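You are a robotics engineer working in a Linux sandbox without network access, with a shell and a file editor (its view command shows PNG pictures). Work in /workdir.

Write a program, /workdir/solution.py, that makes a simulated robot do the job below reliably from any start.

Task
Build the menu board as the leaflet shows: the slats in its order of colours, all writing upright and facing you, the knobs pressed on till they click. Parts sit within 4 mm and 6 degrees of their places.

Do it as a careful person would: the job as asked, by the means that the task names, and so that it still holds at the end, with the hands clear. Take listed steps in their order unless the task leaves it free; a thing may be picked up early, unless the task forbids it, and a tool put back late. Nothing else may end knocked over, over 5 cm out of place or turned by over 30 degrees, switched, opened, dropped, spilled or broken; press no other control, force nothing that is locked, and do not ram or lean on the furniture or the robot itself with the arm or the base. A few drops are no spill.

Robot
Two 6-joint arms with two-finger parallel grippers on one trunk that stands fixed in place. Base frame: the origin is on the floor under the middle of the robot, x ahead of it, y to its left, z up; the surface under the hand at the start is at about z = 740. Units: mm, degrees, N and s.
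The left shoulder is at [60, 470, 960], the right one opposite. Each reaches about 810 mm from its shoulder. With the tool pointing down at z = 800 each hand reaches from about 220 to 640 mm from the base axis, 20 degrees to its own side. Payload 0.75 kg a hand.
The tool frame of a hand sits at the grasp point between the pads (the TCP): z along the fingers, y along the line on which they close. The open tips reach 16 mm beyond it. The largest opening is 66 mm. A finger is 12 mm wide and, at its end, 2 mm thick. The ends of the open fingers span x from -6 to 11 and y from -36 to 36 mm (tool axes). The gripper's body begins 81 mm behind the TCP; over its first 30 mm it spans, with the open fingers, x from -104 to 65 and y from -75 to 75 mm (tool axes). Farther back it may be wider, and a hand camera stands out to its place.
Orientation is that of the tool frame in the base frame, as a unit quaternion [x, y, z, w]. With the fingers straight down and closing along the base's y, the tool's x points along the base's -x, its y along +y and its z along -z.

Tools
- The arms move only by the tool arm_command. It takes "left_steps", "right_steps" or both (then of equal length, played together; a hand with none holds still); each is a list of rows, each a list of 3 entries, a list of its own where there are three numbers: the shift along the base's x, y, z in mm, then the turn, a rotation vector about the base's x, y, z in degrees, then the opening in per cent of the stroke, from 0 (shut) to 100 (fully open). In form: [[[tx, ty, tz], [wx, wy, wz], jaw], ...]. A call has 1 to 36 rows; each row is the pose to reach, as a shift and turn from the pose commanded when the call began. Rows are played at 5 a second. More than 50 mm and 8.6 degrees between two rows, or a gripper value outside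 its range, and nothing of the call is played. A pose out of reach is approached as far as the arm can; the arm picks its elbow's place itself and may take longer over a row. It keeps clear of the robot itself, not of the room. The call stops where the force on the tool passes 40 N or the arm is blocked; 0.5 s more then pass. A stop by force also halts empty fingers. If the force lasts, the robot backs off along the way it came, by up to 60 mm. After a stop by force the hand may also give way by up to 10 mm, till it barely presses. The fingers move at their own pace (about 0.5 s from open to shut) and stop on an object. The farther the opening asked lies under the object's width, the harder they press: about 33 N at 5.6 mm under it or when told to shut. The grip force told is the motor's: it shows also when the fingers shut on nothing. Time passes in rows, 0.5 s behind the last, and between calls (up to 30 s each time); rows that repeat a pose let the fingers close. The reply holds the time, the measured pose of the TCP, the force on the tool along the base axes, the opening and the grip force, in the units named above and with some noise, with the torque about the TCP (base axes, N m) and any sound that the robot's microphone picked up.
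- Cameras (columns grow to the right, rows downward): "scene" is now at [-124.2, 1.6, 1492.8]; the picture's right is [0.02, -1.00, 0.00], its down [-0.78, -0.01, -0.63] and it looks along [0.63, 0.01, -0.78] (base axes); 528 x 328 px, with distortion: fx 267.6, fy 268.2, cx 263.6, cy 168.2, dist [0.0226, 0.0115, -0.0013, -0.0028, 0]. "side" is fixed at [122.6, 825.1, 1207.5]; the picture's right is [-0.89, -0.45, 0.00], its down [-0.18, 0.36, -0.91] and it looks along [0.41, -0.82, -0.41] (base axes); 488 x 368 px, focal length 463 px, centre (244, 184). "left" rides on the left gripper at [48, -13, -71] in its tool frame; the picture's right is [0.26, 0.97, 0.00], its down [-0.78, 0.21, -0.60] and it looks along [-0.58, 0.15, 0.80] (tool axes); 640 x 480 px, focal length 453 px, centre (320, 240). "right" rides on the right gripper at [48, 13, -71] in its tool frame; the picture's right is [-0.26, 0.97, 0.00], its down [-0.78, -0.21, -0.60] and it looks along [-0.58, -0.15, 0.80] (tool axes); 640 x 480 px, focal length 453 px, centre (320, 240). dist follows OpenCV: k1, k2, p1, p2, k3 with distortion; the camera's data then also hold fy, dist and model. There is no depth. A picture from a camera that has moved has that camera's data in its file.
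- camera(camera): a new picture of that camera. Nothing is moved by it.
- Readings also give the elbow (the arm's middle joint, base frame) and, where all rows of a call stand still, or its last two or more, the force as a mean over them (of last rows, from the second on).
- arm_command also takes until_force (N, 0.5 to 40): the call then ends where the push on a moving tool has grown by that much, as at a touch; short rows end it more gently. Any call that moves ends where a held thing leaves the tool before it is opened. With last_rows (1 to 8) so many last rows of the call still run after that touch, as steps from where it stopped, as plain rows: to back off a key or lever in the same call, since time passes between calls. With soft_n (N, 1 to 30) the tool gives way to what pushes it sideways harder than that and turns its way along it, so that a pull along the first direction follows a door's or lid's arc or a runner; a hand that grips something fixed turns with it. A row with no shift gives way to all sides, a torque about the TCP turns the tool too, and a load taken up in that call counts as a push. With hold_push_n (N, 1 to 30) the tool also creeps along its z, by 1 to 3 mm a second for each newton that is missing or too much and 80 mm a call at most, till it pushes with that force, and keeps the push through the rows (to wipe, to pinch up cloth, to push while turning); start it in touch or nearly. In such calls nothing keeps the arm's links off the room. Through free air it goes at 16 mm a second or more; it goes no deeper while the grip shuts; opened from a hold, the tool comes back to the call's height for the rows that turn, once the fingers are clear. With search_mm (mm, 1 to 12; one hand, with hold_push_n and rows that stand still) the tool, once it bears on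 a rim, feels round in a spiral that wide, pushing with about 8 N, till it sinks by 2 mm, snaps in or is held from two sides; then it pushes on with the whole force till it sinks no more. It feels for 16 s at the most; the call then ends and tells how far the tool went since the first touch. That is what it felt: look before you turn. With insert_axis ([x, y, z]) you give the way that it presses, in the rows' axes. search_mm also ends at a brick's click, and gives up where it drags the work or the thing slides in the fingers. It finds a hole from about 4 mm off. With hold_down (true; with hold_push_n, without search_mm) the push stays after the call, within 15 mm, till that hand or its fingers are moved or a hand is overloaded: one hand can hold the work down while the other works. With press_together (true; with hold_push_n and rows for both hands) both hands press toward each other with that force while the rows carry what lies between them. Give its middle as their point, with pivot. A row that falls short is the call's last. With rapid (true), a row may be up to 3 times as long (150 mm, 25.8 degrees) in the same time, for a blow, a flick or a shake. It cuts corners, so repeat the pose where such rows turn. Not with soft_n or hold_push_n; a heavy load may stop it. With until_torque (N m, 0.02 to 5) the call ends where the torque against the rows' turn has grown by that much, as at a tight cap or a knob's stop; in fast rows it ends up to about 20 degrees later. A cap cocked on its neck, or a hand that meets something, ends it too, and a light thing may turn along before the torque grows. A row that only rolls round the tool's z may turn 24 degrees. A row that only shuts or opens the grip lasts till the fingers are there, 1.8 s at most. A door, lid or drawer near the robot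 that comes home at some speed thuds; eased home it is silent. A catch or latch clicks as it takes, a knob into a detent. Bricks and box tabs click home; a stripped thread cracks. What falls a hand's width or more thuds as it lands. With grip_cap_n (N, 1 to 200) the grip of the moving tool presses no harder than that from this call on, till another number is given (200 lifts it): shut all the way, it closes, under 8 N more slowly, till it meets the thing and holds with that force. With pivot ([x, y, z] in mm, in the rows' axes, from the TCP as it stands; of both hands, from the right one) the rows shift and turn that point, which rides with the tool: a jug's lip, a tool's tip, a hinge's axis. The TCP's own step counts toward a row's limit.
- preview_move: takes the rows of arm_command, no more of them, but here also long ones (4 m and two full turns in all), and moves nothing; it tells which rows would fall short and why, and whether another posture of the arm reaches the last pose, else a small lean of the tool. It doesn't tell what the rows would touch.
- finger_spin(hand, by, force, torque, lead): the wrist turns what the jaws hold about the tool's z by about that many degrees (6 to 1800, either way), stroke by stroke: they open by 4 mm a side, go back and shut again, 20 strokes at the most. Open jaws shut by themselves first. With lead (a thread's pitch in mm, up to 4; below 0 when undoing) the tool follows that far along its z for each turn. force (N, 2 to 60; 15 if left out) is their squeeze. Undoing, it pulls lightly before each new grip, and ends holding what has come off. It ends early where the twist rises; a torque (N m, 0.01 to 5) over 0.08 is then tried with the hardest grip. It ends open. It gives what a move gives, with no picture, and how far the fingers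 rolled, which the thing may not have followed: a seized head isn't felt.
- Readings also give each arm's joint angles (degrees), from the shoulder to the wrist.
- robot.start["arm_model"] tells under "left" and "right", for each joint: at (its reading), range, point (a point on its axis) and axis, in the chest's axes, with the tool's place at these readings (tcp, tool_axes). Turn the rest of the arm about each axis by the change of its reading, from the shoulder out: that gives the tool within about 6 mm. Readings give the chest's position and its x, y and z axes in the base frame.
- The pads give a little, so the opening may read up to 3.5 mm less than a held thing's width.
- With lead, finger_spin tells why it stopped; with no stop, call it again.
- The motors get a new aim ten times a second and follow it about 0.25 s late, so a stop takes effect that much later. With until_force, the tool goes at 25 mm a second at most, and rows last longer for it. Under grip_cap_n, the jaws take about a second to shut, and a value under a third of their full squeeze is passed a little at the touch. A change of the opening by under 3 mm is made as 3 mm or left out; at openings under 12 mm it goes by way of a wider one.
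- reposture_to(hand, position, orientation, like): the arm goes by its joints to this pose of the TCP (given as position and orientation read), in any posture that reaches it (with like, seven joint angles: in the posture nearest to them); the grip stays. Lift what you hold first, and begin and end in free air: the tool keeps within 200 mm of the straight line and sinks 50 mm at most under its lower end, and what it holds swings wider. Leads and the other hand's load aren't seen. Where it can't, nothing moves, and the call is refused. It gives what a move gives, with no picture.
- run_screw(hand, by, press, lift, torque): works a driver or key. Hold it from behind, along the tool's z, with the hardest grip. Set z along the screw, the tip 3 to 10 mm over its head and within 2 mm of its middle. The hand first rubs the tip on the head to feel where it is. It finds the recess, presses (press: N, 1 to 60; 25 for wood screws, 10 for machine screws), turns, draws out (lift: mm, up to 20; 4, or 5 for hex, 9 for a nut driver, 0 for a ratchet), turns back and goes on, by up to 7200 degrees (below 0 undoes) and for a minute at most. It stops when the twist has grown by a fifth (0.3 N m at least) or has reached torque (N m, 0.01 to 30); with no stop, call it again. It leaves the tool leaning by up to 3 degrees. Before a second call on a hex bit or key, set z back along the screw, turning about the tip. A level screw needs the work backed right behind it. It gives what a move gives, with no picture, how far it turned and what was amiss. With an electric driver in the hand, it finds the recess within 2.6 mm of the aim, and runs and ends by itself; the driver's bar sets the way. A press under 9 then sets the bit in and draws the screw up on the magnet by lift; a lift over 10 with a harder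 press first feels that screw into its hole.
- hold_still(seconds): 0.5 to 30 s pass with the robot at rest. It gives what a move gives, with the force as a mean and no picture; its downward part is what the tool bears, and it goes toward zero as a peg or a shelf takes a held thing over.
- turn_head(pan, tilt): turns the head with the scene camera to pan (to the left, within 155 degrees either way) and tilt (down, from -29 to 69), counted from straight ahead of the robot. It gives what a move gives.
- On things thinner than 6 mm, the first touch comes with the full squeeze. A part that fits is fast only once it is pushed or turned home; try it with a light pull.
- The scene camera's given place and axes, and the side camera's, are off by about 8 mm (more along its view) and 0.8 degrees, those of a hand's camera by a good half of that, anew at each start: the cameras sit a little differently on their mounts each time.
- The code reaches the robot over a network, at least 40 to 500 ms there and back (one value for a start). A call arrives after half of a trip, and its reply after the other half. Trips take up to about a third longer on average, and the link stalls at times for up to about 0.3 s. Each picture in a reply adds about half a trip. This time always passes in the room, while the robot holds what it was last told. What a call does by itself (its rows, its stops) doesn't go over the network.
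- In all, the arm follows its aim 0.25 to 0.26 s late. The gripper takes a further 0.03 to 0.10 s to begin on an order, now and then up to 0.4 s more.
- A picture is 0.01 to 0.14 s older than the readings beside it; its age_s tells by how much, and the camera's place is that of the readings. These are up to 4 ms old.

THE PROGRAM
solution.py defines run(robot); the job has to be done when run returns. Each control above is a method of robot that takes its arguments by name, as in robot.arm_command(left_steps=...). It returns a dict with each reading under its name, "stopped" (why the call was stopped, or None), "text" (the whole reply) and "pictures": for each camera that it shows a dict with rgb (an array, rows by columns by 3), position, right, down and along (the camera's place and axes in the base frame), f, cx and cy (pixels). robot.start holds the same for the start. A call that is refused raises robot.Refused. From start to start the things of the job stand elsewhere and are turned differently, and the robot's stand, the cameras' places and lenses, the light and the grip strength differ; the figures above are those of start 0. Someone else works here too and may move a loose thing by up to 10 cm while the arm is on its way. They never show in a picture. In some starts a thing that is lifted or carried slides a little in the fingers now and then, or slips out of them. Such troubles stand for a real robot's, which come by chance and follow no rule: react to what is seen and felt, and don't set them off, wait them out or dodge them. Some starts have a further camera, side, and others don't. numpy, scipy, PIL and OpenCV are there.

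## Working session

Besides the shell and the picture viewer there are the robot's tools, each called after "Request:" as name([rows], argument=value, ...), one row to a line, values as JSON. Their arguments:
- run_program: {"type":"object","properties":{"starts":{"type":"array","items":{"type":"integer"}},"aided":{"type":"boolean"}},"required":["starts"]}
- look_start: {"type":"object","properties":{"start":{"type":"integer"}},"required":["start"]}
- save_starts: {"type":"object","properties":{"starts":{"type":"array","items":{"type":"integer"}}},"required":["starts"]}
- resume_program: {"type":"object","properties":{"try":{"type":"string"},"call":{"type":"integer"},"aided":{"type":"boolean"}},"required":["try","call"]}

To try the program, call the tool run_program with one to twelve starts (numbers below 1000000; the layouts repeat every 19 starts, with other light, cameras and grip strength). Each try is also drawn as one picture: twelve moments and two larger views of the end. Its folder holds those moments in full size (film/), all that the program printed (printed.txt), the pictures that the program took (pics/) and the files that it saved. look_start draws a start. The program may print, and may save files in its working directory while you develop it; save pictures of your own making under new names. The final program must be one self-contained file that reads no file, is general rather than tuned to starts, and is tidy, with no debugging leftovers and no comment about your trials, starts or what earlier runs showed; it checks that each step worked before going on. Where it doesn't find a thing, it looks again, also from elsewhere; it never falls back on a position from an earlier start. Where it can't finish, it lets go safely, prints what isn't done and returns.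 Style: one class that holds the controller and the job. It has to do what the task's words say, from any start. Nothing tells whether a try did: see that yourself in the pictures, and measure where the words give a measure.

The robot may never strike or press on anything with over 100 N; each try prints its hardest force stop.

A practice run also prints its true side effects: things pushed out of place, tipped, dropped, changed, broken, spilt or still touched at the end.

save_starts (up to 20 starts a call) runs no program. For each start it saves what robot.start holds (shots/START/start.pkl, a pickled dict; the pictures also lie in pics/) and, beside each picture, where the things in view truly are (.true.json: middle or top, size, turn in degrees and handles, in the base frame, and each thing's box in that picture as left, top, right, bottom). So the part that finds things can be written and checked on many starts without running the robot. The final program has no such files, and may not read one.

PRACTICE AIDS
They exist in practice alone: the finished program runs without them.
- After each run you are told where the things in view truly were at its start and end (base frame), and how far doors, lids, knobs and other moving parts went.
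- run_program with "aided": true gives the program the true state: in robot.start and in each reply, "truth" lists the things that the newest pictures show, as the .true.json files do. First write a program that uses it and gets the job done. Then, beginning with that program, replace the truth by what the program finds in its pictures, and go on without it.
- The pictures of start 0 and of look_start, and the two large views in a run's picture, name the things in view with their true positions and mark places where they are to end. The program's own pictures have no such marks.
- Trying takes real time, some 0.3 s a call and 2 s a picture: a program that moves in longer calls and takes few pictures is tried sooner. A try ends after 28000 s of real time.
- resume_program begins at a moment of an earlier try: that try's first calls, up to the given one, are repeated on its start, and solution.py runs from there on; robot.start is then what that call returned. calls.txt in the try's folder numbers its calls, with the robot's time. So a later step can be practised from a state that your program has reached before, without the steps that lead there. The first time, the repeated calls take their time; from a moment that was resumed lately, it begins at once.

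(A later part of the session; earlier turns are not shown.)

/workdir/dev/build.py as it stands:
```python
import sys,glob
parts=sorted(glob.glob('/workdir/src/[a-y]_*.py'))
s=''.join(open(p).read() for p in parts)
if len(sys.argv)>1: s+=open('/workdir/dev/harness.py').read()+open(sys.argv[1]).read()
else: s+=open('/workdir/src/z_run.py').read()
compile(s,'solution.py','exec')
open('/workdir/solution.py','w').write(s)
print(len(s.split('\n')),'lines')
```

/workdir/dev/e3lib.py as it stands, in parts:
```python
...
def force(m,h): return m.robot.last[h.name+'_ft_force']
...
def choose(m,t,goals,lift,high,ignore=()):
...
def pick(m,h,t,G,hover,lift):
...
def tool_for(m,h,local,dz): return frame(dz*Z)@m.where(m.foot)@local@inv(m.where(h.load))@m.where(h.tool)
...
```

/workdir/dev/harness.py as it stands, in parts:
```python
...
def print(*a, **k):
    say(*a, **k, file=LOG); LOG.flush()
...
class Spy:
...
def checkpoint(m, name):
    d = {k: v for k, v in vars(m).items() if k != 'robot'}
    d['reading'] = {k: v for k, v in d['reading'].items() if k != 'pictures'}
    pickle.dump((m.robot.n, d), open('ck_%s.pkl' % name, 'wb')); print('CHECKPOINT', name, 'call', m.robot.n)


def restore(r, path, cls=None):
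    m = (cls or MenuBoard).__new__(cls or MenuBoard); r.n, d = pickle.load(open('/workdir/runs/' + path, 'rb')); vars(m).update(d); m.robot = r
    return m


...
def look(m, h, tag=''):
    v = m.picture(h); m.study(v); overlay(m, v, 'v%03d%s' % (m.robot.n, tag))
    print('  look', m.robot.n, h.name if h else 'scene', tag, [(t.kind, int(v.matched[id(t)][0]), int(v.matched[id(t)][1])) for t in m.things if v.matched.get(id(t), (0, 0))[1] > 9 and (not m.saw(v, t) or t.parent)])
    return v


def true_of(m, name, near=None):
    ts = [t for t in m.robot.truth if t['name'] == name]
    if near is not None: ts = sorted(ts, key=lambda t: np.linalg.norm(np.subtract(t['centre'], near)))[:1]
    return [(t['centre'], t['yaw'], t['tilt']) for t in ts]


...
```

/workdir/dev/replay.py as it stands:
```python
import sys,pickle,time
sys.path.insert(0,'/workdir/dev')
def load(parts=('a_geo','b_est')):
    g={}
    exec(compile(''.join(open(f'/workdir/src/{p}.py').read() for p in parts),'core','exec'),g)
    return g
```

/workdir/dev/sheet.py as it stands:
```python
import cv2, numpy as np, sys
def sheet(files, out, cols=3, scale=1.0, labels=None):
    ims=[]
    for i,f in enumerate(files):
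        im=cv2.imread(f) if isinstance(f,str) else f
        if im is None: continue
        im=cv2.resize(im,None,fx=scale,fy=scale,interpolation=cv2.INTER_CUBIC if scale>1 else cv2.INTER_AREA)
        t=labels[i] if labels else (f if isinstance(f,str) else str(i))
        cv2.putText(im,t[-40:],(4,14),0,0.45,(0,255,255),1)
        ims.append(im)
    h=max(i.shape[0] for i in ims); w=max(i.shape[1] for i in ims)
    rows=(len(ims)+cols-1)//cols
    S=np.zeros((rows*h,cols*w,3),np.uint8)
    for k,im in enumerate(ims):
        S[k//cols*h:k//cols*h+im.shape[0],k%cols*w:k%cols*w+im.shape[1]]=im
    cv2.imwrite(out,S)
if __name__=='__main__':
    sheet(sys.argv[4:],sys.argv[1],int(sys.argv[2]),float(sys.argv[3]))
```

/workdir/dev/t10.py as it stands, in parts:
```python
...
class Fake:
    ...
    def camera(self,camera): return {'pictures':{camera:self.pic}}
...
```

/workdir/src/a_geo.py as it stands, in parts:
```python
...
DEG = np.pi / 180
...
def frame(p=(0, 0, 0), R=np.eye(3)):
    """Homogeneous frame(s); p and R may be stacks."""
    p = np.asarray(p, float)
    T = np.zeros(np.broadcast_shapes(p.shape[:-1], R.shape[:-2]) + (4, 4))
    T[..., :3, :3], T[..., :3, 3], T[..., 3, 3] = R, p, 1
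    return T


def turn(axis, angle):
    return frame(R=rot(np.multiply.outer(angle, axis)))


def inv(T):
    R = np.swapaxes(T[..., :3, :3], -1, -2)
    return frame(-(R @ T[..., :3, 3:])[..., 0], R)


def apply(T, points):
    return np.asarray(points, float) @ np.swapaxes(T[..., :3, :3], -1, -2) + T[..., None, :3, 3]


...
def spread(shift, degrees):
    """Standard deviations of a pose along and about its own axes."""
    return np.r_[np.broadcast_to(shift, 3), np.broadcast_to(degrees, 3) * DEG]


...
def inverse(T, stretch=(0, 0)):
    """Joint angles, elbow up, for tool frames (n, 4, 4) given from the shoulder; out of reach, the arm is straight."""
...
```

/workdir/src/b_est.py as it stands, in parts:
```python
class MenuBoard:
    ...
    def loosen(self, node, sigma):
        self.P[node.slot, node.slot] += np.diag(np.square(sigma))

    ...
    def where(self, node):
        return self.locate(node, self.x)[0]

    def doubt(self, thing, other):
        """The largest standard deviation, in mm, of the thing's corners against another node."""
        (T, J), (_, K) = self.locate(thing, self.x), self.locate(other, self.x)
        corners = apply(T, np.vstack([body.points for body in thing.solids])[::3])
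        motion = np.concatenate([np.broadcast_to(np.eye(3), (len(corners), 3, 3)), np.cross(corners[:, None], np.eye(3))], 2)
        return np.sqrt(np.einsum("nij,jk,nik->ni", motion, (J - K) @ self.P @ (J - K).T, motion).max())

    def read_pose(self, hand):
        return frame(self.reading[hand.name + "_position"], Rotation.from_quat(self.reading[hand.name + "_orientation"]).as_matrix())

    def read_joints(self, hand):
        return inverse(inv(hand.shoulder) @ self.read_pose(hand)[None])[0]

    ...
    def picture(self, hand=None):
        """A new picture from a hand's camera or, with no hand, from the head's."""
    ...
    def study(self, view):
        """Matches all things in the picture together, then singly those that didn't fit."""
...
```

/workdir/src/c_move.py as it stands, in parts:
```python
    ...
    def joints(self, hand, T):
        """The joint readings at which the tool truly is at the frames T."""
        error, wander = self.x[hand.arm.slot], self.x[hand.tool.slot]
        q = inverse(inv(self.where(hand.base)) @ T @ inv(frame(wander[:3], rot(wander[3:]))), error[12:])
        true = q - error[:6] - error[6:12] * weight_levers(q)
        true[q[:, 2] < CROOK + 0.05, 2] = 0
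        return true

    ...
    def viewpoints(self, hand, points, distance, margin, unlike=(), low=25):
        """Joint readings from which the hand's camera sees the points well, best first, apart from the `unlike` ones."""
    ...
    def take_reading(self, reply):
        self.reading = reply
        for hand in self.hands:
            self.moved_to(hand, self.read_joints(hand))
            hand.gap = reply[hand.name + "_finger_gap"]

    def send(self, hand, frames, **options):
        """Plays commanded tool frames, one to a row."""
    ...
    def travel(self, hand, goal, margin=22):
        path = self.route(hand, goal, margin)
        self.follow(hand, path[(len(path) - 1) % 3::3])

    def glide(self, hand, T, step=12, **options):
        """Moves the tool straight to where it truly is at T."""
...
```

View /workdir/runs/008_start14/film.png

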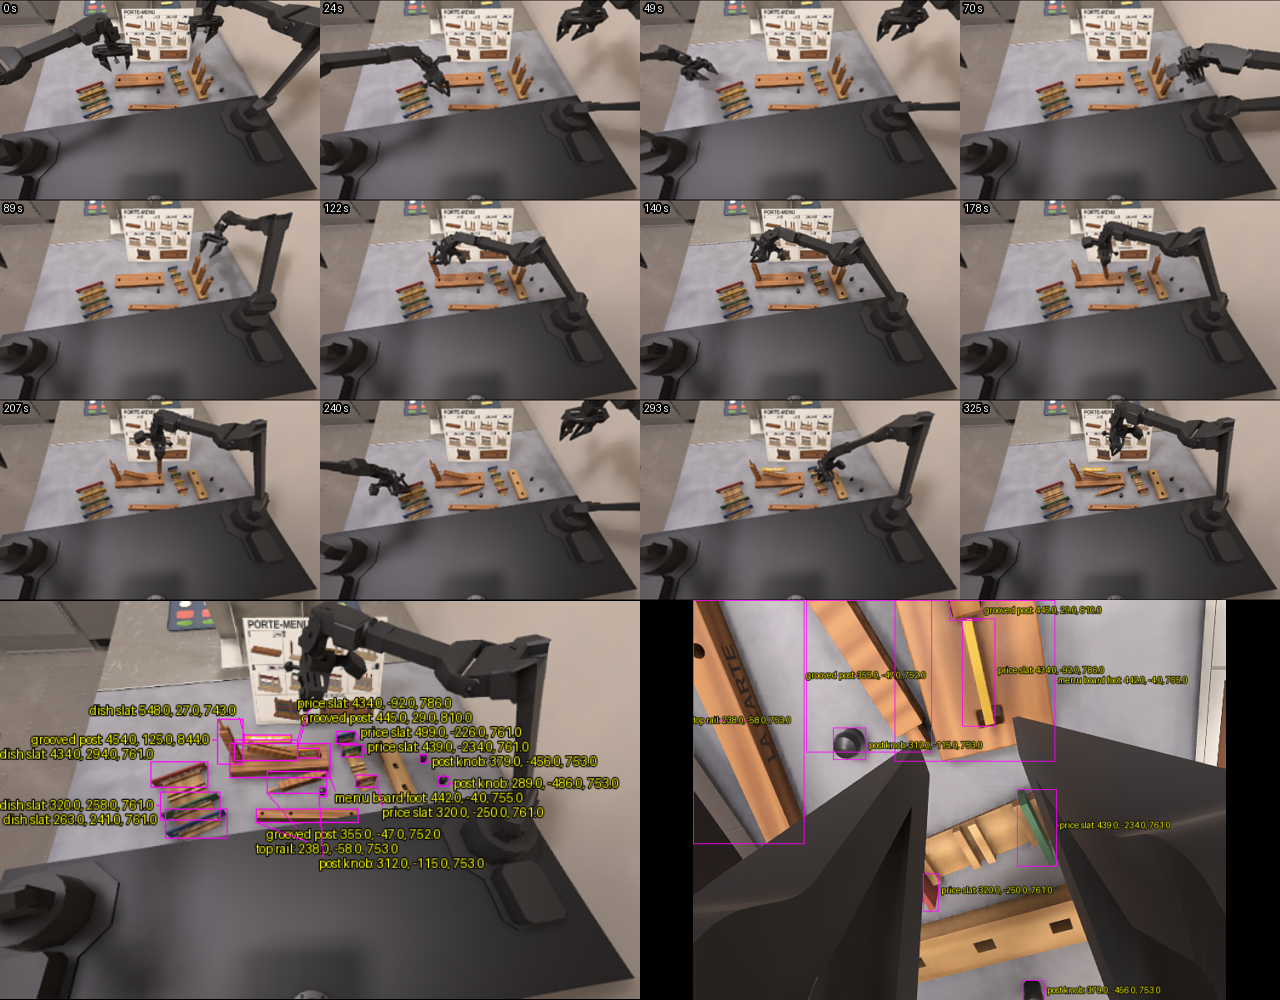

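```bash
cd /workdir; ls runs/008_start14/pics | grep png | tr '\n' ' '; ls runs/008_start14/film | tr '\n' ' '; python3 dev/sheet.py dev/a.png 2 1 runs/008_start14/v075entry.jpg runs/008_start14/v154entry.jpg runs/008_start14/v164after.jpg runs/008_start14/v126entry.jpg
```

```text
053_right.png 060_right.png 064_right.png 067_right.png 073_right.png 077_right.png 078_scene.png 084_right.png 091_right.png 095_right.png 098_right.png 104_right.png 107_right.png 108_scene.png 112_right.png 119_right.png 123_right.png 126_right.png 132_right.png 135_right.png 136_scene.png 142_left.png 148_left.png 152_left.png 155_left.png 163_left.png 166_left.png 167_scene.png 172_right.png 179_right.png 182_right.png 185_right.png 193_right.png 196_right.png 197_scene.png 00_0s.png 01_24s.png 02_49s.png 03_70s.png 04_89s.png 05_122s.png 06_140s.png 07_178s.png 08_207s.png 09_240s.png 10_293s.png 11_325s.png 
```

View /workdir/dev/a.png

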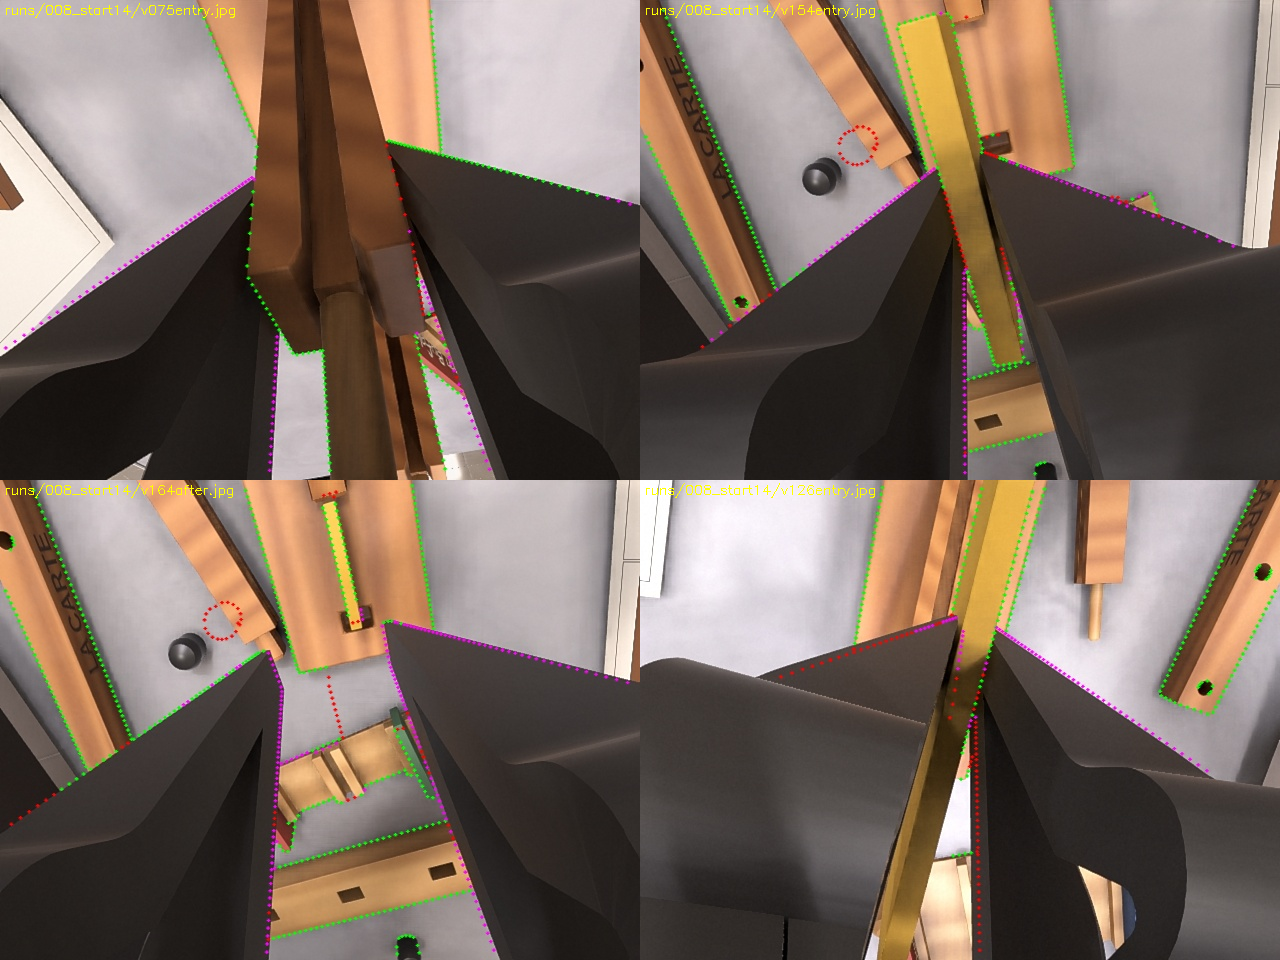

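```bash
cd /workdir; cat >> dev/e3lib.py <<'EOF'
def resync(m,h,up=0):
    T=frame(up*Z)@m.read_pose(h)
    m.take_reading(m.robot.reposture_to(hand=h.name,position=T[:3,3].tolist(),orientation=Rotation.from_matrix(T[:3,:3]).as_quat().tolist()));h.command=T
EOF
cat > dev/e4.py <<'EOF'
exec(open('/workdir/dev/e3lib.py').read())
def run(robot):
    r=Spy(robot);m=restore(r,'007_start14/ck_cal.pkl')
    t=m.posts[1];L=[frame((45,0,88))@turn(Z,a) for a in(0,np.pi)];h,G,k=choose(m,t,[m.where(m.foot)@l for l in L],45,55);L=L[k]
    pick(m,h,t,G,70,45)
    m.travel(h,m.joints(h,tool_for(m,h,L,55)[None])[0],15);m.glide(h,tool_for(m,h,L,38));look(m,h,'over')
    seen=[]
    for d in(200,170):
        Q=m.viewpoints(m.left,apply(m.where(t),[(0,0,-93),(0,0,-60),(0,0,-118),(20,20,-100),(-20,-20,-100)]),d,20,seen,8)
        if len(Q): seen.append(Q[0]);m.travel(m.left,Q[0]);look(m,m.left,'viewer');print(m.x[t.slot]/spread(1,1),m.doubt(t,m.foot))
    checkpoint(m,'over')
    def tip(dz=0): return (inv(m.where(m.foot)@frame((45,0,15)))@m.where(t)@frame(-93*Z))[:3,3]
    for off in((0,0),(1.5,0),(0,1.5),(-2,2),(3,-2)):
        for dz in(32,26,22.5): m.glide(h,frame((*off,0))@tool_for(m,h,L,dz))
        look(m,m.left,'entry');print(off,'before',tip(),'t',r.last['t'])
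        m.take_reading(r.arm_command(right_steps=[[[0,0,0],[0,0,0],0]]*4,hold_push_n=10,search_mm=5,insert_axis=[0,0,-1]))
        print('  after',tip(),force(m,h),'t',r.last['t'],r.last['stopped']);look(m,m.left,'searched');print('  after',tip(),true_of(m,'menu board foot'),true_of(m,'grooved post',m.where(t)[:3,3]))
        m.take_reading(r.arm_command(right_steps=[[[0,0,z],[0,0,0],0] for z in range(6,73,6)]));print('  up',tip())
        resync(m,h,5);m.loosen(m.foot,spread((1,1,0),(0,0,.3)));look(m,m.left,'up')
EOF
python3 dev/build.py dev/e4.py
```

```text
882 lines
```

Request:
resume_program(try="007_start14", call=33, aided=true)

```text
start 14: the program ran to its end; ended at 289 s after 63 calls; force stops 0; side effects: menu post1 is still touched; picture: runs/009_start14/film.png
truly, at the start (base frame, mm): menu board foot middle [442.0, -4.0, 755.0], turned -95.0 degrees; grooved post middle [274.0, -356.0, 839.0], turned -88.0 degrees; grooved post middle [354.0, -352.0, 839.0], turned -88.0 degrees; grooved post middle [434.0, -349.0, 839.0], turned -88.0 degrees; dish slat middle [377.0, 276.0, 761.0], turned -73.0 degrees; dish slat middle [263.0, 241.0, 761.0], turned -73.0 degrees; dish slat middle [435.0, 293.0, 761.0], turned -73.0 degrees; dish slat middle [320.0, 258.0, 761.0], turned -73.0 degrees; price slat middle [380.0, -242.0, 761.0], turned -82.0 degrees; price slat middle [499.0, -226.0, 761.0], turned -82.0 degrees; price slat middle [321.0, -250.0, 761.0], turned -82.0 degrees; price slat middle [440.0, -234.0, 761.0], turned -82.0 degrees; top rail middle [238.0, -58.0, 753.0], turned 80.0 degrees; post knob middle [379.0, -456.0, 753.0], turned -68.0 degrees; post knob middle [345.0, -103.0, 753.0], turned -130.0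 degrees; post knob middle [289.0, -486.0, 753.0], turned -34.0 degrees
truly, at the end (base frame, mm): menu board foot middle [429.0, -4.0, 755.0], turned -97.0 degrees; grooved post middle [272.0, -356.0, 839.0], turned -87.0 degrees; grooved post middle [435.0, -47.0, 905.0], turned -94.0 degrees; grooved post middle [432.0, -349.0, 839.0], turned -87.0 degrees; dish slat middle [377.0, 276.0, 761.0], turned -73.0 degrees; dish slat middle [263.0, 241.0, 761.0], turned -73.0 degrees; dish slat middle [435.0, 293.0, 761.0], turned -73.0 degrees; dish slat middle [320.0, 258.0, 761.0], turned -73.0 degrees; price slat middle [380.0, -242.0, 761.0], turned -82.0 degrees; price slat middle [499.0, -226.0, 761.0], turned -82.0 degrees; price slat middle [321.0, -250.0, 761.0], turned -82.0 degrees; price slat middle [440.0, -234.0, 761.0], turned -82.0 degrees; top rail middle [238.0, -58.0, 753.0], turned 80.0 degrees; post knob middle [379.0, -456.0, 753.0], turned -68.0 degrees; post knob middle [345.0, -103.0, 753.0], turned -130.0 degrees; post knob middle [289.0, -486.0, 753.0], turned -34.0 degrees
```

```bash
cd /workdir; d=$(ls -d runs/* | tail -1); cut -c1-330 $d/log.txt | tail -n +10; ls $d/*.jpg
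```

```text
  look 46 right over [('post', 77, 101)]
  look 48 left viewer [('post', 53, 57), ('post', 2, 48)]
[ 0.68  0.35  0.82 -0.29 -0.29 -0.41] 0.5220218332969809
  look 51 left viewer [('post', 50, 51), ('price', 12, 23)]
[ 0.64  0.38  0.78 -0.24 -0.19 -0.27] 0.39127461796046564
CHECKPOINT over call 51
  look 55 left entry [('post', 53, 58), ('price', 13, 23)]
(0, 0) before [1.39 2.36 0.78] t 143.7
   [56 arm_command] the right tool went since the first touch: [1.3, -7.5, -2.3]
  after [ 4.94  4.86 -2.33] [1.7, 5.1, 8.9] t 162.2 None
  look 57 left searched [('post', 40, 51), ('price', 13, 23)]
  after [ 4.63  4.9  -2.27] [([442.0, -4.0, 755.0], -95.0, 0)] [([442.0, -55.0, 863.0], -95.0, 4)]
  up [22.96  7.4  44.05]
  look 60 left up [('post', 61, 69)]
  look 64 left entry [('post', 77, 78)]
(1.5, 0) before [-0.68 -0.97  1.71] t 173.2
   [65 arm_command] the right tool went since the first touch: [-1.3, 7.5, -2.2]
  after [-11.73  -0.34  -4.89] [-2.5, -6.0, 8.7] t 192.1 None
  look 66 left searched [('post', 59, 69)]
  after [-11.45  -0.78  -4.99] [([442.0, -4.0, 755.0], -95.0, 0)] [([438.0, -38.0, 863.0], -95.0, 1)]
  up [ -8.88 -11.51  45.27]
  look 69 left up [('post', 55, 68)]
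  look 73 left entry [('post', 62, 77)]
(0, 1.5) before [-2.16 -0.7   1.4 ] t 202.8
   [74 arm_command] the right tool went since the first touch: [-2.8, -1.2, -1.0]
  after [ -2.66  -0.1  -25.33] [1.6, -1.8, 10.5] t 223.0 None
  look 75 left searched [('post', 49, 55)]
  after [ -0.79  -0.39 -25.39] [([443.0, -3.0, 755.0], -95.0, 0)] [([436.0, -47.0, 843.0], -95.0, 2)]
  up [  2.9  -18.96  14.85]
  look 78 left up [('foot', 4, 129), ('post', 29, 41)]
  look 82 left entry [('foot', 5, 108), ('post', 66, 80)]
(-2, 2) before [-4.66 -1.    4.81] t 233.6
   [83 arm_command] the right tool went since the first touch: [1.0, 5.3, -2.3]
  after [-14.49   1.57  -7.21] [2.2, 6.3, 11.0] t 252.6 None
  look 84 left searched [('foot', 3, 104), ('post', 22, 50)]
  after [-14.51   1.55  -7.21] [([429.0, -4.0, 755.0], -97.0, 0)] [([439.0, -38.0, 863.0], -94.0, 2)]
  up [ 4.57  0.77 36.89]
  look 87 left up [('foot', 5, 132), ('post', 74, 90)]
  look 91 left entry [('foot', 4, 108), ('post', 69, 79)]
(3, -2) before [ 3.67 -1.85 -0.39] t 263.5
   [92 arm_command] the right tool went since the first touch: [0.1, 6.6, -2.3]
  after [ -7.9    1.88 -10.15] [-4.7, -4.5, 8.5] t 282.5 None
  look 93 left searched [('foot', 4, 104), ('post', 28, 53)]
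  after [ -7.9    1.86 -10.15] [([429.0, -4.0, 755.0], -97.0, 0)] [([441.0, -41.0, 863.0], -96.0, 5)]
  up [-1.93 -4.84 36.54]
  look 96 left up [('foot', 4, 129), ('post', 44, 84)]
runs/009_start14/v037hover.jpg
runs/009_start14/v043lifted.jpg
runs/009_start14/v046over.jpg
runs/009_start14/v048viewer.jpg
runs/009_start14/v051viewer.jpg
runs/009_start14/v055entry.jpg
runs/009_start14/v057searched.jpg
runs/009_start14/v060up.jpg
runs/009_start14/v064entry.jpg
runs/009_start14/v066searched.jpg
runs/009_start14/v069up.jpg
runs/009_start14/v073entry.jpg
runs/009_start14/v075searched.jpg
runs/009_start14/v078up.jpg
runs/009_start14/v082entry.jpg
runs/009_start14/v084searched.jpg
runs/009_start14/v087up.jpg
runs/009_start14/v091entry.jpg
runs/009_start14/v093searched.jpg
runs/009_start14/v096up.jpg
```

```bash
cd /workdir; d=runs/009_start14; ls $d/pics | grep png | tr '\n' ' '; python3 - <<'EOF'
import cv2,glob,sys
sys.path.insert(0,'dev')
from sheet import sheet
d='runs/009_start14/'
L=sorted(glob.glob(d+'pics/*_left.png'))
sheet([d+'v048viewer.jpg',d+'v051viewer.jpg',d+'v064entry.jpg',d+'v066searched.jpg'],'dev/a.png',2,1)
EOF
```

```text
054_right.png 061_right.png 065_right.png 068_left.png 072_left.png 076_left.png 079_left.png 082_left.png 087_left.png 090_left.png 093_left.png 098_left.png 101_left.png 104_left.png 108_left.png 111_left.png 114_left.png 118_left.png 121_left.png 124_left.png 
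```

View /workdir/dev/a.png

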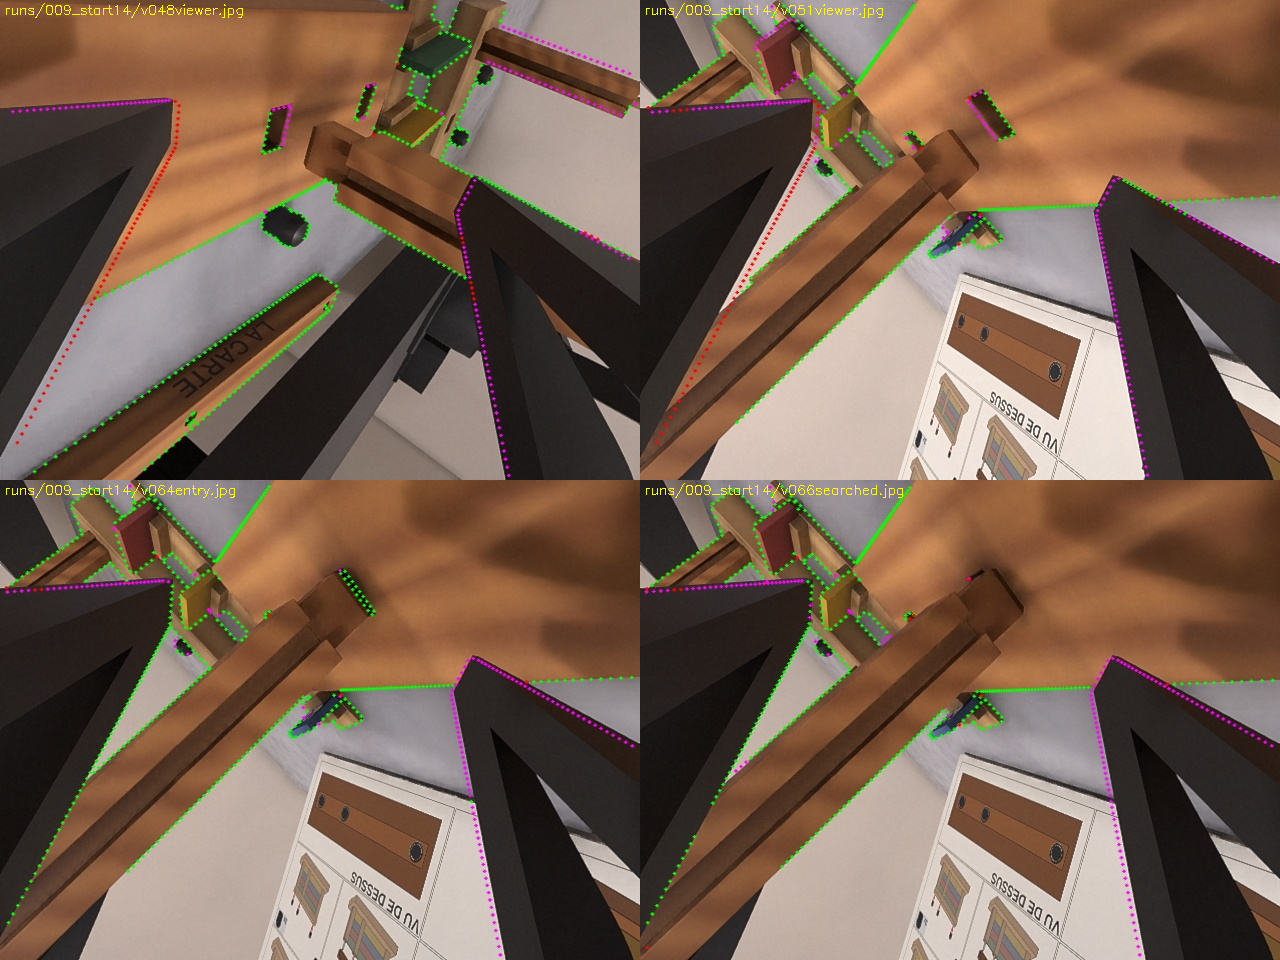

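```bash
cd /workdir; python3 - <<'EOF'
import cv2,glob,sys,numpy as np
sys.path.insert(0,'dev')
from sheet import sheet
d='runs/009_start14/pics/'
a=cv2.imread(d+'068_left.png')[80:220,240:400];b=cv2.imread(d+'072_left.png')[80:220,240:400]
f=lambda im:np.uint8(np.clip((im/255.)**.6*300,0,255))
sheet([f(a),f(b)],'dev/a.png',2,4)
EOF
```

```text
(no output)
```

View /workdir/dev/a.png

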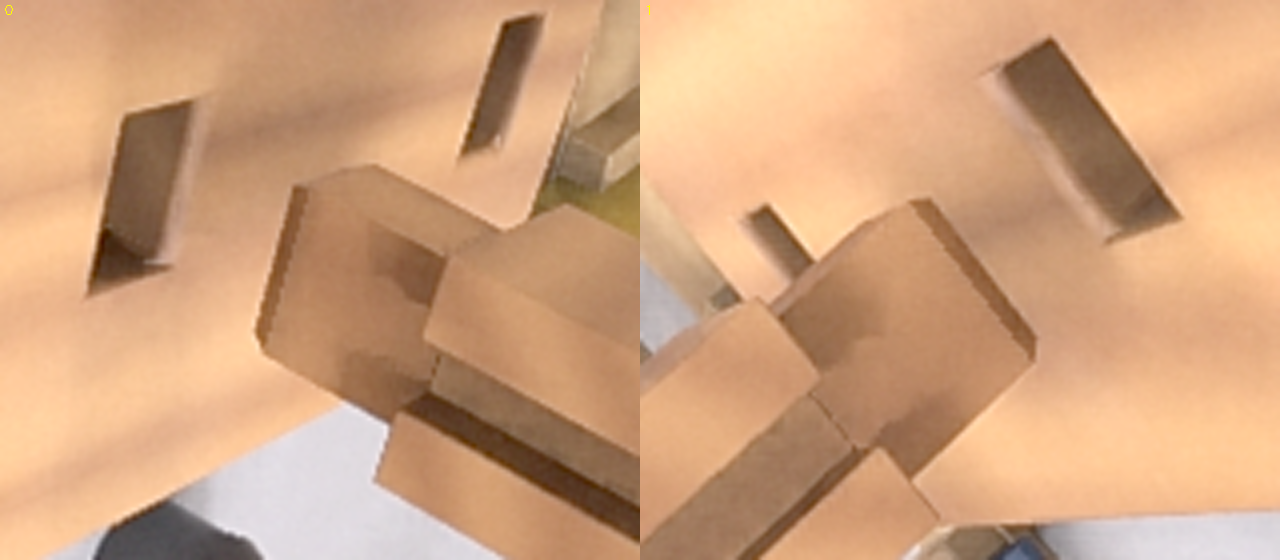

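```bash
cd /workdir; cat > dev/e5.py <<'EOF'
exec(open('/workdir/dev/e3lib.py').read())
def run(robot):
    r=Spy(robot);m=restore(r,'009_start14/ck_over.pkl');h=m.right;t=h.load
    L=frame((45,0,88))
    if (inv(m.where(m.foot))@m.where(t))[0,0]<0: L=L@turn(Z,np.pi)
    def tip(dz=0): return (inv(m.where(m.foot)@frame((45,0,15)))@m.where(t)@frame(-93*Z))[:3,3]
    rng=np.random.default_rng(1);log=[]
    for i in range(36):
        off=rng.uniform(-2.2,2.2,2);l=frame((*off,0))@L
        for dz in(33,28,24.5):
            m.glide(h,tool_for(m,h,l,dz));log.append((i,dz,h.command,h.q,h.way,tip()))
            if dz==28:
                m.loosen(t,spread(.2,.3));m.loosen(m.foot,spread((.3,.3,0),(0,0,.1)));m.study(m.picture(h));m.study(m.picture(m.left))
        a=tip();f0=force(m,h)[2];m.glide(h,tool_for(m,h,l,22),learn=False);b=tip();m.glide(h,tool_for(m,h,l,15),learn=False,step=2.5);c=tip()
        print(i,off,'|',a,b,c,'dF %.1f'%(force(m,h)[2]-f0),'IN' if c[2]<-3 else '',m.x[t.slot][3:]/DEG,m.x[m.foot.slot][:2])
        m.glide(h,tool_for(m,h,l,40),learn=False,step=6)
    pickle.dump(log,open('log.pkl','wb'))
EOF
python3 dev/build.py dev/e5.py
```

```text
880 lines
```

Request:
resume_program(try="009_start14", call=51)

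```text
start 14: the program ran to its end; ended at 531 s after 288 calls; force stops 0; side effects: menu post1 is still touched; picture: runs/010_start14/film.png
truly, at the start (base frame, mm): menu board foot middle [442.0, -4.0, 755.0], turned -95.0 degrees; grooved post middle [274.0, -356.0, 839.0], turned -88.0 degrees; grooved post middle [354.0, -352.0, 839.0], turned -88.0 degrees; grooved post middle [434.0, -349.0, 839.0], turned -88.0 degrees; dish slat middle [377.0, 276.0, 761.0], turned -73.0 degrees; dish slat middle [263.0, 241.0, 761.0], turned -73.0 degrees; dish slat middle [435.0, 293.0, 761.0], turned -73.0 degrees; dish slat middle [320.0, 258.0, 761.0], turned -73.0 degrees; price slat middle [380.0, -242.0, 761.0], turned -82.0 degrees; price slat middle [499.0, -226.0, 761.0], turned -82.0 degrees; price slat middle [321.0, -250.0, 761.0], turned -82.0 degrees; price slat middle [440.0, -234.0, 761.0], turned -82.0 degrees; top rail middle [238.0, -58.0, 753.0], turned 80.0 degrees; post knob middle [379.0, -456.0, 753.0], turned -68.0 degrees; post knob middle [345.0, -103.0, 753.0], turned -130.0 degrees; post knob middle [289.0, -486.0, 753.0], turned -34.0 degrees
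truly, at the end (base frame, mm): menu board foot middle [442.0, -4.0, 755.0], turned -95.0 degrees; grooved post middle [272.0, -356.0, 839.0], turned -87.0 degrees; grooved post middle [440.0, -56.0, 886.0], turned -101.0 degrees; grooved post middle [432.0, -349.0, 839.0], turned -87.0 degrees; dish slat middle [377.0, 276.0, 761.0], turned -73.0 degrees; dish slat middle [263.0, 241.0, 761.0], turned -73.0 degrees; dish slat middle [435.0, 293.0, 761.0], turned -73.0 degrees; dish slat middle [320.0, 258.0, 761.0], turned -73.0 degrees; price slat middle [380.0, -242.0, 761.0], turned -82.0 degrees; price slat middle [499.0, -226.0, 761.0], turned -82.0 degrees; price slat middle [321.0, -250.0, 761.0], turned -82.0 degrees; price slat middle [440.0, -234.0, 761.0], turned -82.0 degrees; top rail middle [238.0, -58.0, 753.0], turned 80.0 degrees; post knob middle [379.0, -456.0, 753.0], turned -68.0 degrees; post knob middle [345.0, -103.0, 753.0], turned -130.0 degrees; post knob middle [289.0, -486.0, 753.0], turned -34.0 degrees
```

```bash
cd /workdir; d=$(ls -d runs/* | tail -1); cut -c1-200 $d/log.txt
```

```text
0 [0.05 1.98] | [1.59 2.24 4.35] [-0.7  -0.48  2.26] [ 0.58  0.21 -4.71] dF 3.0 IN [-0.37  0.05 -0.03] [-0.85  0.32]
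1 [-1.57  1.97] | [-2.61  1.72  4.38] [-2.77  2.24  2.79] [-4.74  3.85  0.3 ] dF 9.0  [-0.47 -0.07  0.02] [-1.23  0.04]
2 [-0.83 -0.34] | [-1.67 -0.51  5.28] [-0.86  0.41  1.78] [-0.69  1.78  0.01] dF 8.1  [-0.57 -0.23  0.12] [-1.54 -0.13]
3 [ 1.44 -0.4 ] | [ 2.48 -0.98  3.79] [ 1.86 -0.15  1.61] [ 1.61 -0.55 -3.64] dF 1.0 IN [-0.58 -0.57  0.18] [-1.5  -0.19]
4 [ 0.22 -2.08] | [-0.15 -2.18  5.38] [-0.08 -1.41  2.67] [-2.03 -0.05  0.25] dF 8.5  [-0.45 -0.52  0.12] [-1.67 -0.17]
5 [1.12 0.17] | [1.81 0.75 3.47] [ 0.18 -0.27  3.35] [ 1.12 -0.05 -5.87] dF 2.1 IN [-0.79 -1.11 -0.16] [-1.65 -0.2 ]
6 [-0.75  1.27] | [ 0.55 -0.6   0.95] [0.24 0.32 1.68] [-0.7   1.   -0.53] dF 5.9  [-0.72 -1.04 -0.34] [-1.85 -0.2 ]
7 [-0.87 -0.2 ] | [-0.56 -1.    6.19] [-1.45 -0.28  3.09] [-1.57  0.61  0.25] dF 10.4  [-0.74 -1.49  0.08] [-1.5  -0.14]
8 [-1.61 -0.43] | [-1.53  1.3   4.04] [-1.65  0.01  4.25] [-2.   -0.45  0.24] dF 8.8  [-0.81 -1.77 -0.06] [-1.37 -0.15]
9 [-1.3  -1.05] | [-0.39 -1.34  3.97] [-0.91 -1.06  2.41] [-3.42  0.28  0.24] dF 8.1  [-0.71 -2.11  0.23] [-1.22 -0.11]
10 [ 1.1  -0.97] | [ 1.35 -1.14  4.15] [ 0.66 -0.87  2.44] [ 1.51 -0.71 -5.66] dF 2.7 IN [-0.87 -2.48  0.25] [-1.59 -0.15]
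11 [-0.07  2.12] | [-0.72  2.21  2.31] [-0.71  2.2   1.74] [-3.63  3.66  0.3 ] dF 7.5  [-0.71 -2.54  0.2 ] [-1.66 -0.16]
12 [2.03 0.99] | [0.83 1.61 5.91] [2.37 1.45 1.56] [ 1.   -0.29 -4.73] dF 2.0 IN [-0.8  -3.19  0.21] [-1.71 -0.12]
13 [ 0.18 -0.98] | [ 0.81 -0.73  4.53] [-0.3  -1.22  1.43] [-3.96  0.08  0.39] dF 8.5  [-0.78 -3.55  0.35] [-1.6  -0.17]
14 [-1.49  2.07] | [-0.22  1.21  2.49] [-2.14  2.2   3.93] [-5.16  2.87  0.21] dF 11.5  [-1.08 -4.34  0.47] [-1.28 -0.2 ]
15 [ 0.07 -1.69] | [ 0.69 -1.21  4.96] [ 1.68 -2.14  0.17] [-2.12 -1.49  0.05] dF 8.7  [-1.29 -5.52  0.59] [-1.43 -0.18]
16 [0.54 1.22] | [0.67 0.59 5.26] [1.05 1.18 3.93] [0.25 1.1  0.13] dF 8.8  [-1.9  -5.73  1.11] [-0.71 -0.16]
17 [0.5  1.84] | [1.1  2.2  5.97] [1.67 1.29 1.84] [-1.97  1.88 -0.02] dF 9.1  [-2.03 -5.89  1.55] [-0.69 -0.08]
18 [-2.03  0.13] | [-3.    0.68  5.73] [-2.5   0.51  2.89] [-4.59  1.97  0.01] dF 6.4  [-2.27 -5.73  0.87] [-0.72 -0.01]
19 [-0.18 -1.93] | [-0.65 -1.77  5.82] [ 0.08 -1.    1.33] [-3.33 -0.13 -0.2 ] dF 9.1  [-2.08 -6.26  2.16] [-0.67 -0.04]
20 [0.62 1.55] | [-0.14  2.22  5.18] [1.36 2.16 1.13] [-0.04  2.41 -0.14] dF 9.8  [-2.81 -6.13  2.03] [-0.73 -0.07]
21 [ 0.41 -1.06] | [-0.07 -0.88  4.76] [ 2.04 -1.58  0.96] [ 1.18 -0.2  -0.23] dF 6.5  [-2.6  -6.71  3.11] [-0.76 -0.06]
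22 [1.5  0.04] | [1.16 0.37 6.02] [ 1.55 -0.15  2.64] [-0.11  1.1  -0.32] dF 6.3  [-3.   -6.32  2.19] [-0.88 -0.03]
23 [0.05 1.11] | [0.28 1.47 3.7 ] [-0.57  0.69  1.21] [-2.94  2.23 -0.37] dF 7.1  [-3.24 -6.34  2.61] [-0.83  0.  ]
24 [-1.55  1.41] | [-2.54 -0.17  2.87] [-0.87  0.58  2.14] [-3.2   1.85 -0.53] dF 7.3  [-3.69 -6.55  2.56] [-0.84  0.01]
25 [0.81 1.26] | [2.01 1.9  3.54] [0.98 0.5  1.37] [-1.    1.03 -0.56] dF 4.2  [-3.86 -6.58  3.04] [-0.87  0.04]
26 [-1.36  1.33] | [-0.01  2.14  3.39] [-1.49  1.67  2.46] [-3.01  2.71 -0.97] dF 5.0  [-4.02 -6.69  3.41] [-0.86  0.03]
27 [-1.36 -1.84] | [-1.62 -2.8   4.57] [ 0.47 -3.36 -0.33] [-3.48 -1.22 -1.24] dF 8.2  [-3.78 -7.81  4.52] [-0.82  0.03]
28 [1.56 1.59] | [0.81 0.85 5.12] [1.58 1.4  0.98] [ 0.29  1.82 -1.04] dF 6.0  [-4.52 -8.21  3.94] [-0.85  0.01]
29 [ 1.66 -0.12] | [ 1.7  -0.1   4.16] [2.23 0.31 1.8 ] [-1.16  0.77 -1.44] dF 6.2  [-4.28 -8.29  4.1 ] [-0.83  0.02]
30 [-0.99 -2.17] | [-0.9  -1.8   4.29] [-2.05 -1.21  2.26] [-4.45 -0.88 -1.85] dF 8.7  [-4.68 -8.72  4.93] [-0.71  0.  ]
31 [0.64 0.97] | [0.75 0.3  3.53] [-0.13  1.17  2.36] [-0.57  1.54 -2.05] dF 4.9  [-5.76 -8.22  4.16] [-0.85  0.  ]
32 [ 1.48 -0.96] | [ 0.96 -1.28  4.87] [ 1.38 -0.81  1.95] [ 0.4   0.14 -2.26] dF 4.5  [-5.5  -8.27  4.94] [-0.76  0.06]
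33 [-1.25  0.61] | [-0.68  0.27  4.83] [-1.92  0.29  0.77] [-2.31  0.53 -2.14] dF 6.7  [-5.96 -8.55  4.88] [-0.77  0.04]
34 [1.34 2.04] | [1.8  1.64 3.86] [1.9  1.74 1.63] [ 0.72  2.82 -2.32] dF 3.3  [-6.02 -8.9   4.87] [-0.94  0.  ]
35 [-1.54 -0.08] | [-1.63  0.44  3.07] [-0.89 -1.7   2.58] [-3.23 -0.31 -2.92] dF 6.6  [-6.38 -7.8   3.51] [-1.08  0.01]
```

```bash
cd /workdir; cat > dev/t14.py <<'EOF'
import pickle,numpy as np,sys
sys.path.insert(0,'dev')
from replay import load
g=load();globals().update(g)
np.set_printoptions(precision=2,suppress=True,linewidth=200)
log=pickle.load(open('runs/010_start14/log.pkl','rb'))
S=frame((60.3,-469.8,960))
last=None
for i,dz,C,q,way,tip in log[:36]:
    c=inverse(inv(S)@C[None])[0]
    if last is not None: print(i,dz,'dcmd',(c-last[0])/DEG,'dq',(q-last[1])/DEG,'lag',(c-q)/DEG)
    last=c,q
print(q/DEG)
EOF
python3 dev/t14.py
```

```text
0 28 dcmd [-0.01  0.09  1.32 -0.5  -0.84 -1.15] dq [ 0.04 -0.1   1.37 -0.2  -1.47 -0.5 ] lag [ 0.19 -0.64 -0.51  0.03  0.25 -0.48]
0 24.5 dcmd [ 0.13  0.24 -0.41 -0.19 -0.29  1.28] dq [ 0.05  0.33 -0.3  -0.26  0.19  0.59] lag [ 0.28 -0.73 -0.62  0.09 -0.23  0.21]
1 33 dcmd [ 0.14 -0.8  -1.31  0.37  1.72 -0.58] dq [ 0.06 -0.04 -1.85  0.33  1.88 -0.04] lag [ 0.35 -1.49 -0.07  0.14 -0.39 -0.33]
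1 28 dcmd [ 0.05  0.96  0.77 -0.39 -1.06  0.75] dq [ 0.1  -0.02  1.31 -0.36 -1.74  0.07] lag [ 0.3  -0.51 -0.61  0.11  0.29  0.36]
1 24.5 dcmd [-0.01  0.28 -0.07  0.37 -0.47  0.04] dq [ 0.05  0.5  -0.19  0.24 -0.2  -0.02] lag [ 0.25 -0.72 -0.49  0.23  0.02  0.41]
2 33 dcmd [ 0.13 -1.74  0.26 -0.29  0.88 -0.52] dq [ 0.11 -0.3   0.03  0.01  0.96  0.06] lag [ 0.27 -2.16 -0.26 -0.07 -0.05 -0.17]
2 28 dcmd [ 0.01 -0.39  0.71 -0.04 -0.85  0.7 ] dq [ 0.04 -0.16  0.41 -0.13 -0.6   0.12] lag [ 0.24 -2.39  0.04  0.03 -0.31  0.41]
2 24.5 dcmd [-0.65 -0.19  0.82  0.36 -0.98  0.06] dq [ 0.01 -0.18  0.53  0.09 -0.82  0.2 ] lag [-0.41 -2.39  0.33  0.29 -0.47  0.28]
3 33 dcmd [ 0.48 -0.88  0.04 -0.27  0.84 -0.76] dq [-0.17 -0.89  0.35  0.01  0.54 -0.13] lag [ 0.24 -2.38  0.01  0.01 -0.17 -0.35]
3 28 dcmd [ 0.03  1.68  0.62  0.   -0.77 -0.15] dq [ 0.06 -0.05  1.03 -0.12 -1.21  0.02] lag [ 0.2  -0.66 -0.4   0.13  0.27 -0.52]
3 24.5 dcmd [-0.83  0.    0.72  0.6  -0.84 -0.28] dq [-0.23  0.32  0.06  0.41 -0.04 -0.33] lag [-0.39 -0.98  0.26  0.33 -0.53 -0.46]
4 33 dcmd [ 0.9  -0.53 -0.76 -0.09  1.06  1.08] dq [ 0.13 -1.01 -0.16  0.17  0.46  0.15] lag [ 0.37 -0.5  -0.34  0.07  0.07  0.46]
4 28 dcmd [ 0.09  0.34  0.47 -0.29 -0.67 -0.06] dq [ 0.14  0.54  0.02 -0.12 -0.34  0.14] lag [ 0.32 -0.7   0.11 -0.11 -0.27  0.27]
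4 24.5 dcmd [-0.78  0.38  0.08  0.36 -0.24 -0.88] dq [-0.02  0.21  0.34  0.02 -0.44 -0.06] lag [-0.44 -0.54 -0.15  0.23 -0.07 -0.56]
5 33 dcmd [-0.26 -0.1  -1.76 -0.3   1.55 -0.16] dq [-0.33 -0.16 -1.53 -0.23  1.6  -0.17] lag [-0.37 -0.48 -0.38  0.17 -0.12 -0.55]
5 28 dcmd [ 0.75  0.25  1.    0.3  -0.8  -0.13] dq [ 0.05  0.54  0.33  0.17 -0.39 -0.43] lag [ 0.33 -0.77  0.3   0.3  -0.53 -0.25]
5 24.5 dcmd [-0.86 -2.15  1.78  0.34 -1.92 -0.54] dq [-0.3  -0.45  1.81  0.53 -2.03 -0.61] lag [-0.24 -2.47  0.26  0.11 -0.42 -0.18]
6 33 dcmd [ 0.21  1.78 -2.42 -0.25  1.7   0.35] dq [ 0.27 -0.14 -1.61 -0.22  1.26  0.59] lag [-0.29 -0.55 -0.55  0.08  0.02 -0.41]
6 28 dcmd [-0.02  0.25  1.14  0.1  -0.64 -0.16] dq [ 0.04  0.44  0.5   0.03 -0.48 -0.02] lag [-0.35 -0.73  0.09  0.15 -0.14 -0.56]
6 24.5 dcmd [-0.05  0.2   0.19  0.06 -0.31 -0.25] dq [-0.03  0.3   0.43  0.05 -0.37 -0.4 ] lag [-0.38 -0.84 -0.15  0.16 -0.08 -0.4 ]
7 33 dcmd [ 0.8  -2.39 -0.72 -0.1   1.21  0.27] dq [ 0.08 -1.12 -0.88 -0.06  1.31  0.13] lag [ 0.35 -2.11  0.01  0.12 -0.18 -0.26]
7 28 dcmd [-0.    1.97  0.58  0.02 -0.83 -0.09] dq [ 0.12  0.49  0.86 -0.09 -1.   -0.03] lag [ 0.22 -0.63 -0.27  0.24 -0.   -0.33]
7 24.5 dcmd [-0.8  -1.86  0.97  0.3  -1.19  0.98] dq [-0.17 -0.11  0.43  0.32 -0.58  0.62] lag [-0.41 -2.38  0.27  0.22 -0.61  0.04]
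8 33 dcmd [ 0.76  1.45 -1.02 -0.07  1.17 -0.06] dq [-0.03 -0.36 -0.71  0.23  0.61 -0.34] lag [ 0.39 -0.57 -0.05 -0.08 -0.06  0.32]
8 28 dcmd [ 0.05  0.25  0.57 -0.26 -0.69 -0.01] dq [ 0.12  0.35  0.35 -0.23 -0.46  0.12] lag [ 0.32 -0.67  0.18 -0.11 -0.28  0.18]
8 24.5 dcmd [-0.85 -1.82  0.91  0.43 -1.01 -0.96] dq [-0.23 -0.06  1.    0.18 -1.26 -0.52] lag [-0.3  -2.43  0.08  0.14 -0.03 -0.26]
9 33 dcmd [ 0.83  1.21 -0.71 -0.06  1.28  0.25] dq [ 0.27 -0.65 -0.53 -0.07  1.39  0.47] lag [ 0.26 -0.57 -0.1   0.16 -0.13 -0.48]
9 28 dcmd [-0.72  0.24  0.53  0.05 -0.8  -0.21] dq [-0.03 -0.    1.02  0.04 -1.23 -0.37] lag [-0.43 -0.33 -0.58  0.17  0.3  -0.32]
9 24.5 dcmd [-0.13  0.02  0.69  0.33 -0.9   0.7 ] dq [-0.16  0.43 -0.06  0.26 -0.15  0.08] lag [-0.4  -0.74  0.17  0.25 -0.44  0.3 ]
10 33 dcmd [-0.17 -2.72 -0.03 -0.    0.81 -0.63] dq [-0.26 -1.24 -0.24  0.09  0.8   0.06] lag [-0.31 -2.21  0.39  0.16 -0.43 -0.39]
10 28 dcmd [ 0.74  2.04  0.8   0.02 -0.91 -0.15] dq [ 0.1   0.48  1.13  0.16 -1.15 -0.15] lag [ 0.33 -0.65  0.05  0.01 -0.19 -0.4 ]
10 24.5 dcmd [-0.76 -1.73  0.74  0.18 -1.06 -0.2 ] dq [-0.13  0.09  0.41  0.16 -0.71 -0.39] lag [-0.3  -2.48  0.39  0.03 -0.54 -0.21]
11 33 dcmd [-0.13  1.95 -2.76 -0.08  1.76  0.14] dq [-0.24  0.28 -1.95 -0.02  1.56 -0.  ] lag [-0.2  -0.81 -0.42 -0.03 -0.35 -0.07]
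11 28 dcmd [ 0.7   0.08  1.29 -0.2  -0.78  0.5 ] dq [ 0.16  0.13  0.7  -0.23 -0.6   0.07] lag [ 0.34 -0.86  0.17  0.   -0.53  0.37]
11 24.5 dcmd [-0.7   0.26  0.25  0.47 -0.53 -0.64] dq [ 0.01  0.25  0.44  0.27 -1.04 -0.22] lag [-0.36 -0.86 -0.02  0.21 -0.02 -0.05]
[ 45.78  39.89  60.6    5.34  70.76 137.17]
```

```bash
cd /workdir; cat > dev/e6.py <<'EOF'
exec(open('/workdir/dev/e3lib.py').read())
def run(robot):
    r=Spy(robot);m=restore(r,'009_start14/ck_over.pkl');h=m.right;t=h.load
    np.set_printoptions(precision=3)
    def pr(tag):
        print(tag,r.last['t'],r.last['right_position'],r.last['right_orientation'],r.last['right_joint angles'],m.read_joints(h)/DEG)
    for k in range(2):
        for i in range(4):
            m.send(h,[h.command]);pr('still')
        for i in range(3):
            d=r.camera(camera='right');p=d['pictures']['right'];print(p['position'],p['along'],p['right'],list(d.keys()) if i==0 and k==0 else '')
        m.glide(h,frame(5*Z)@m.where(h.tool));pr('moved')
EOF
python3 dev/build.py dev/e6.py
```

```text
875 lines
```

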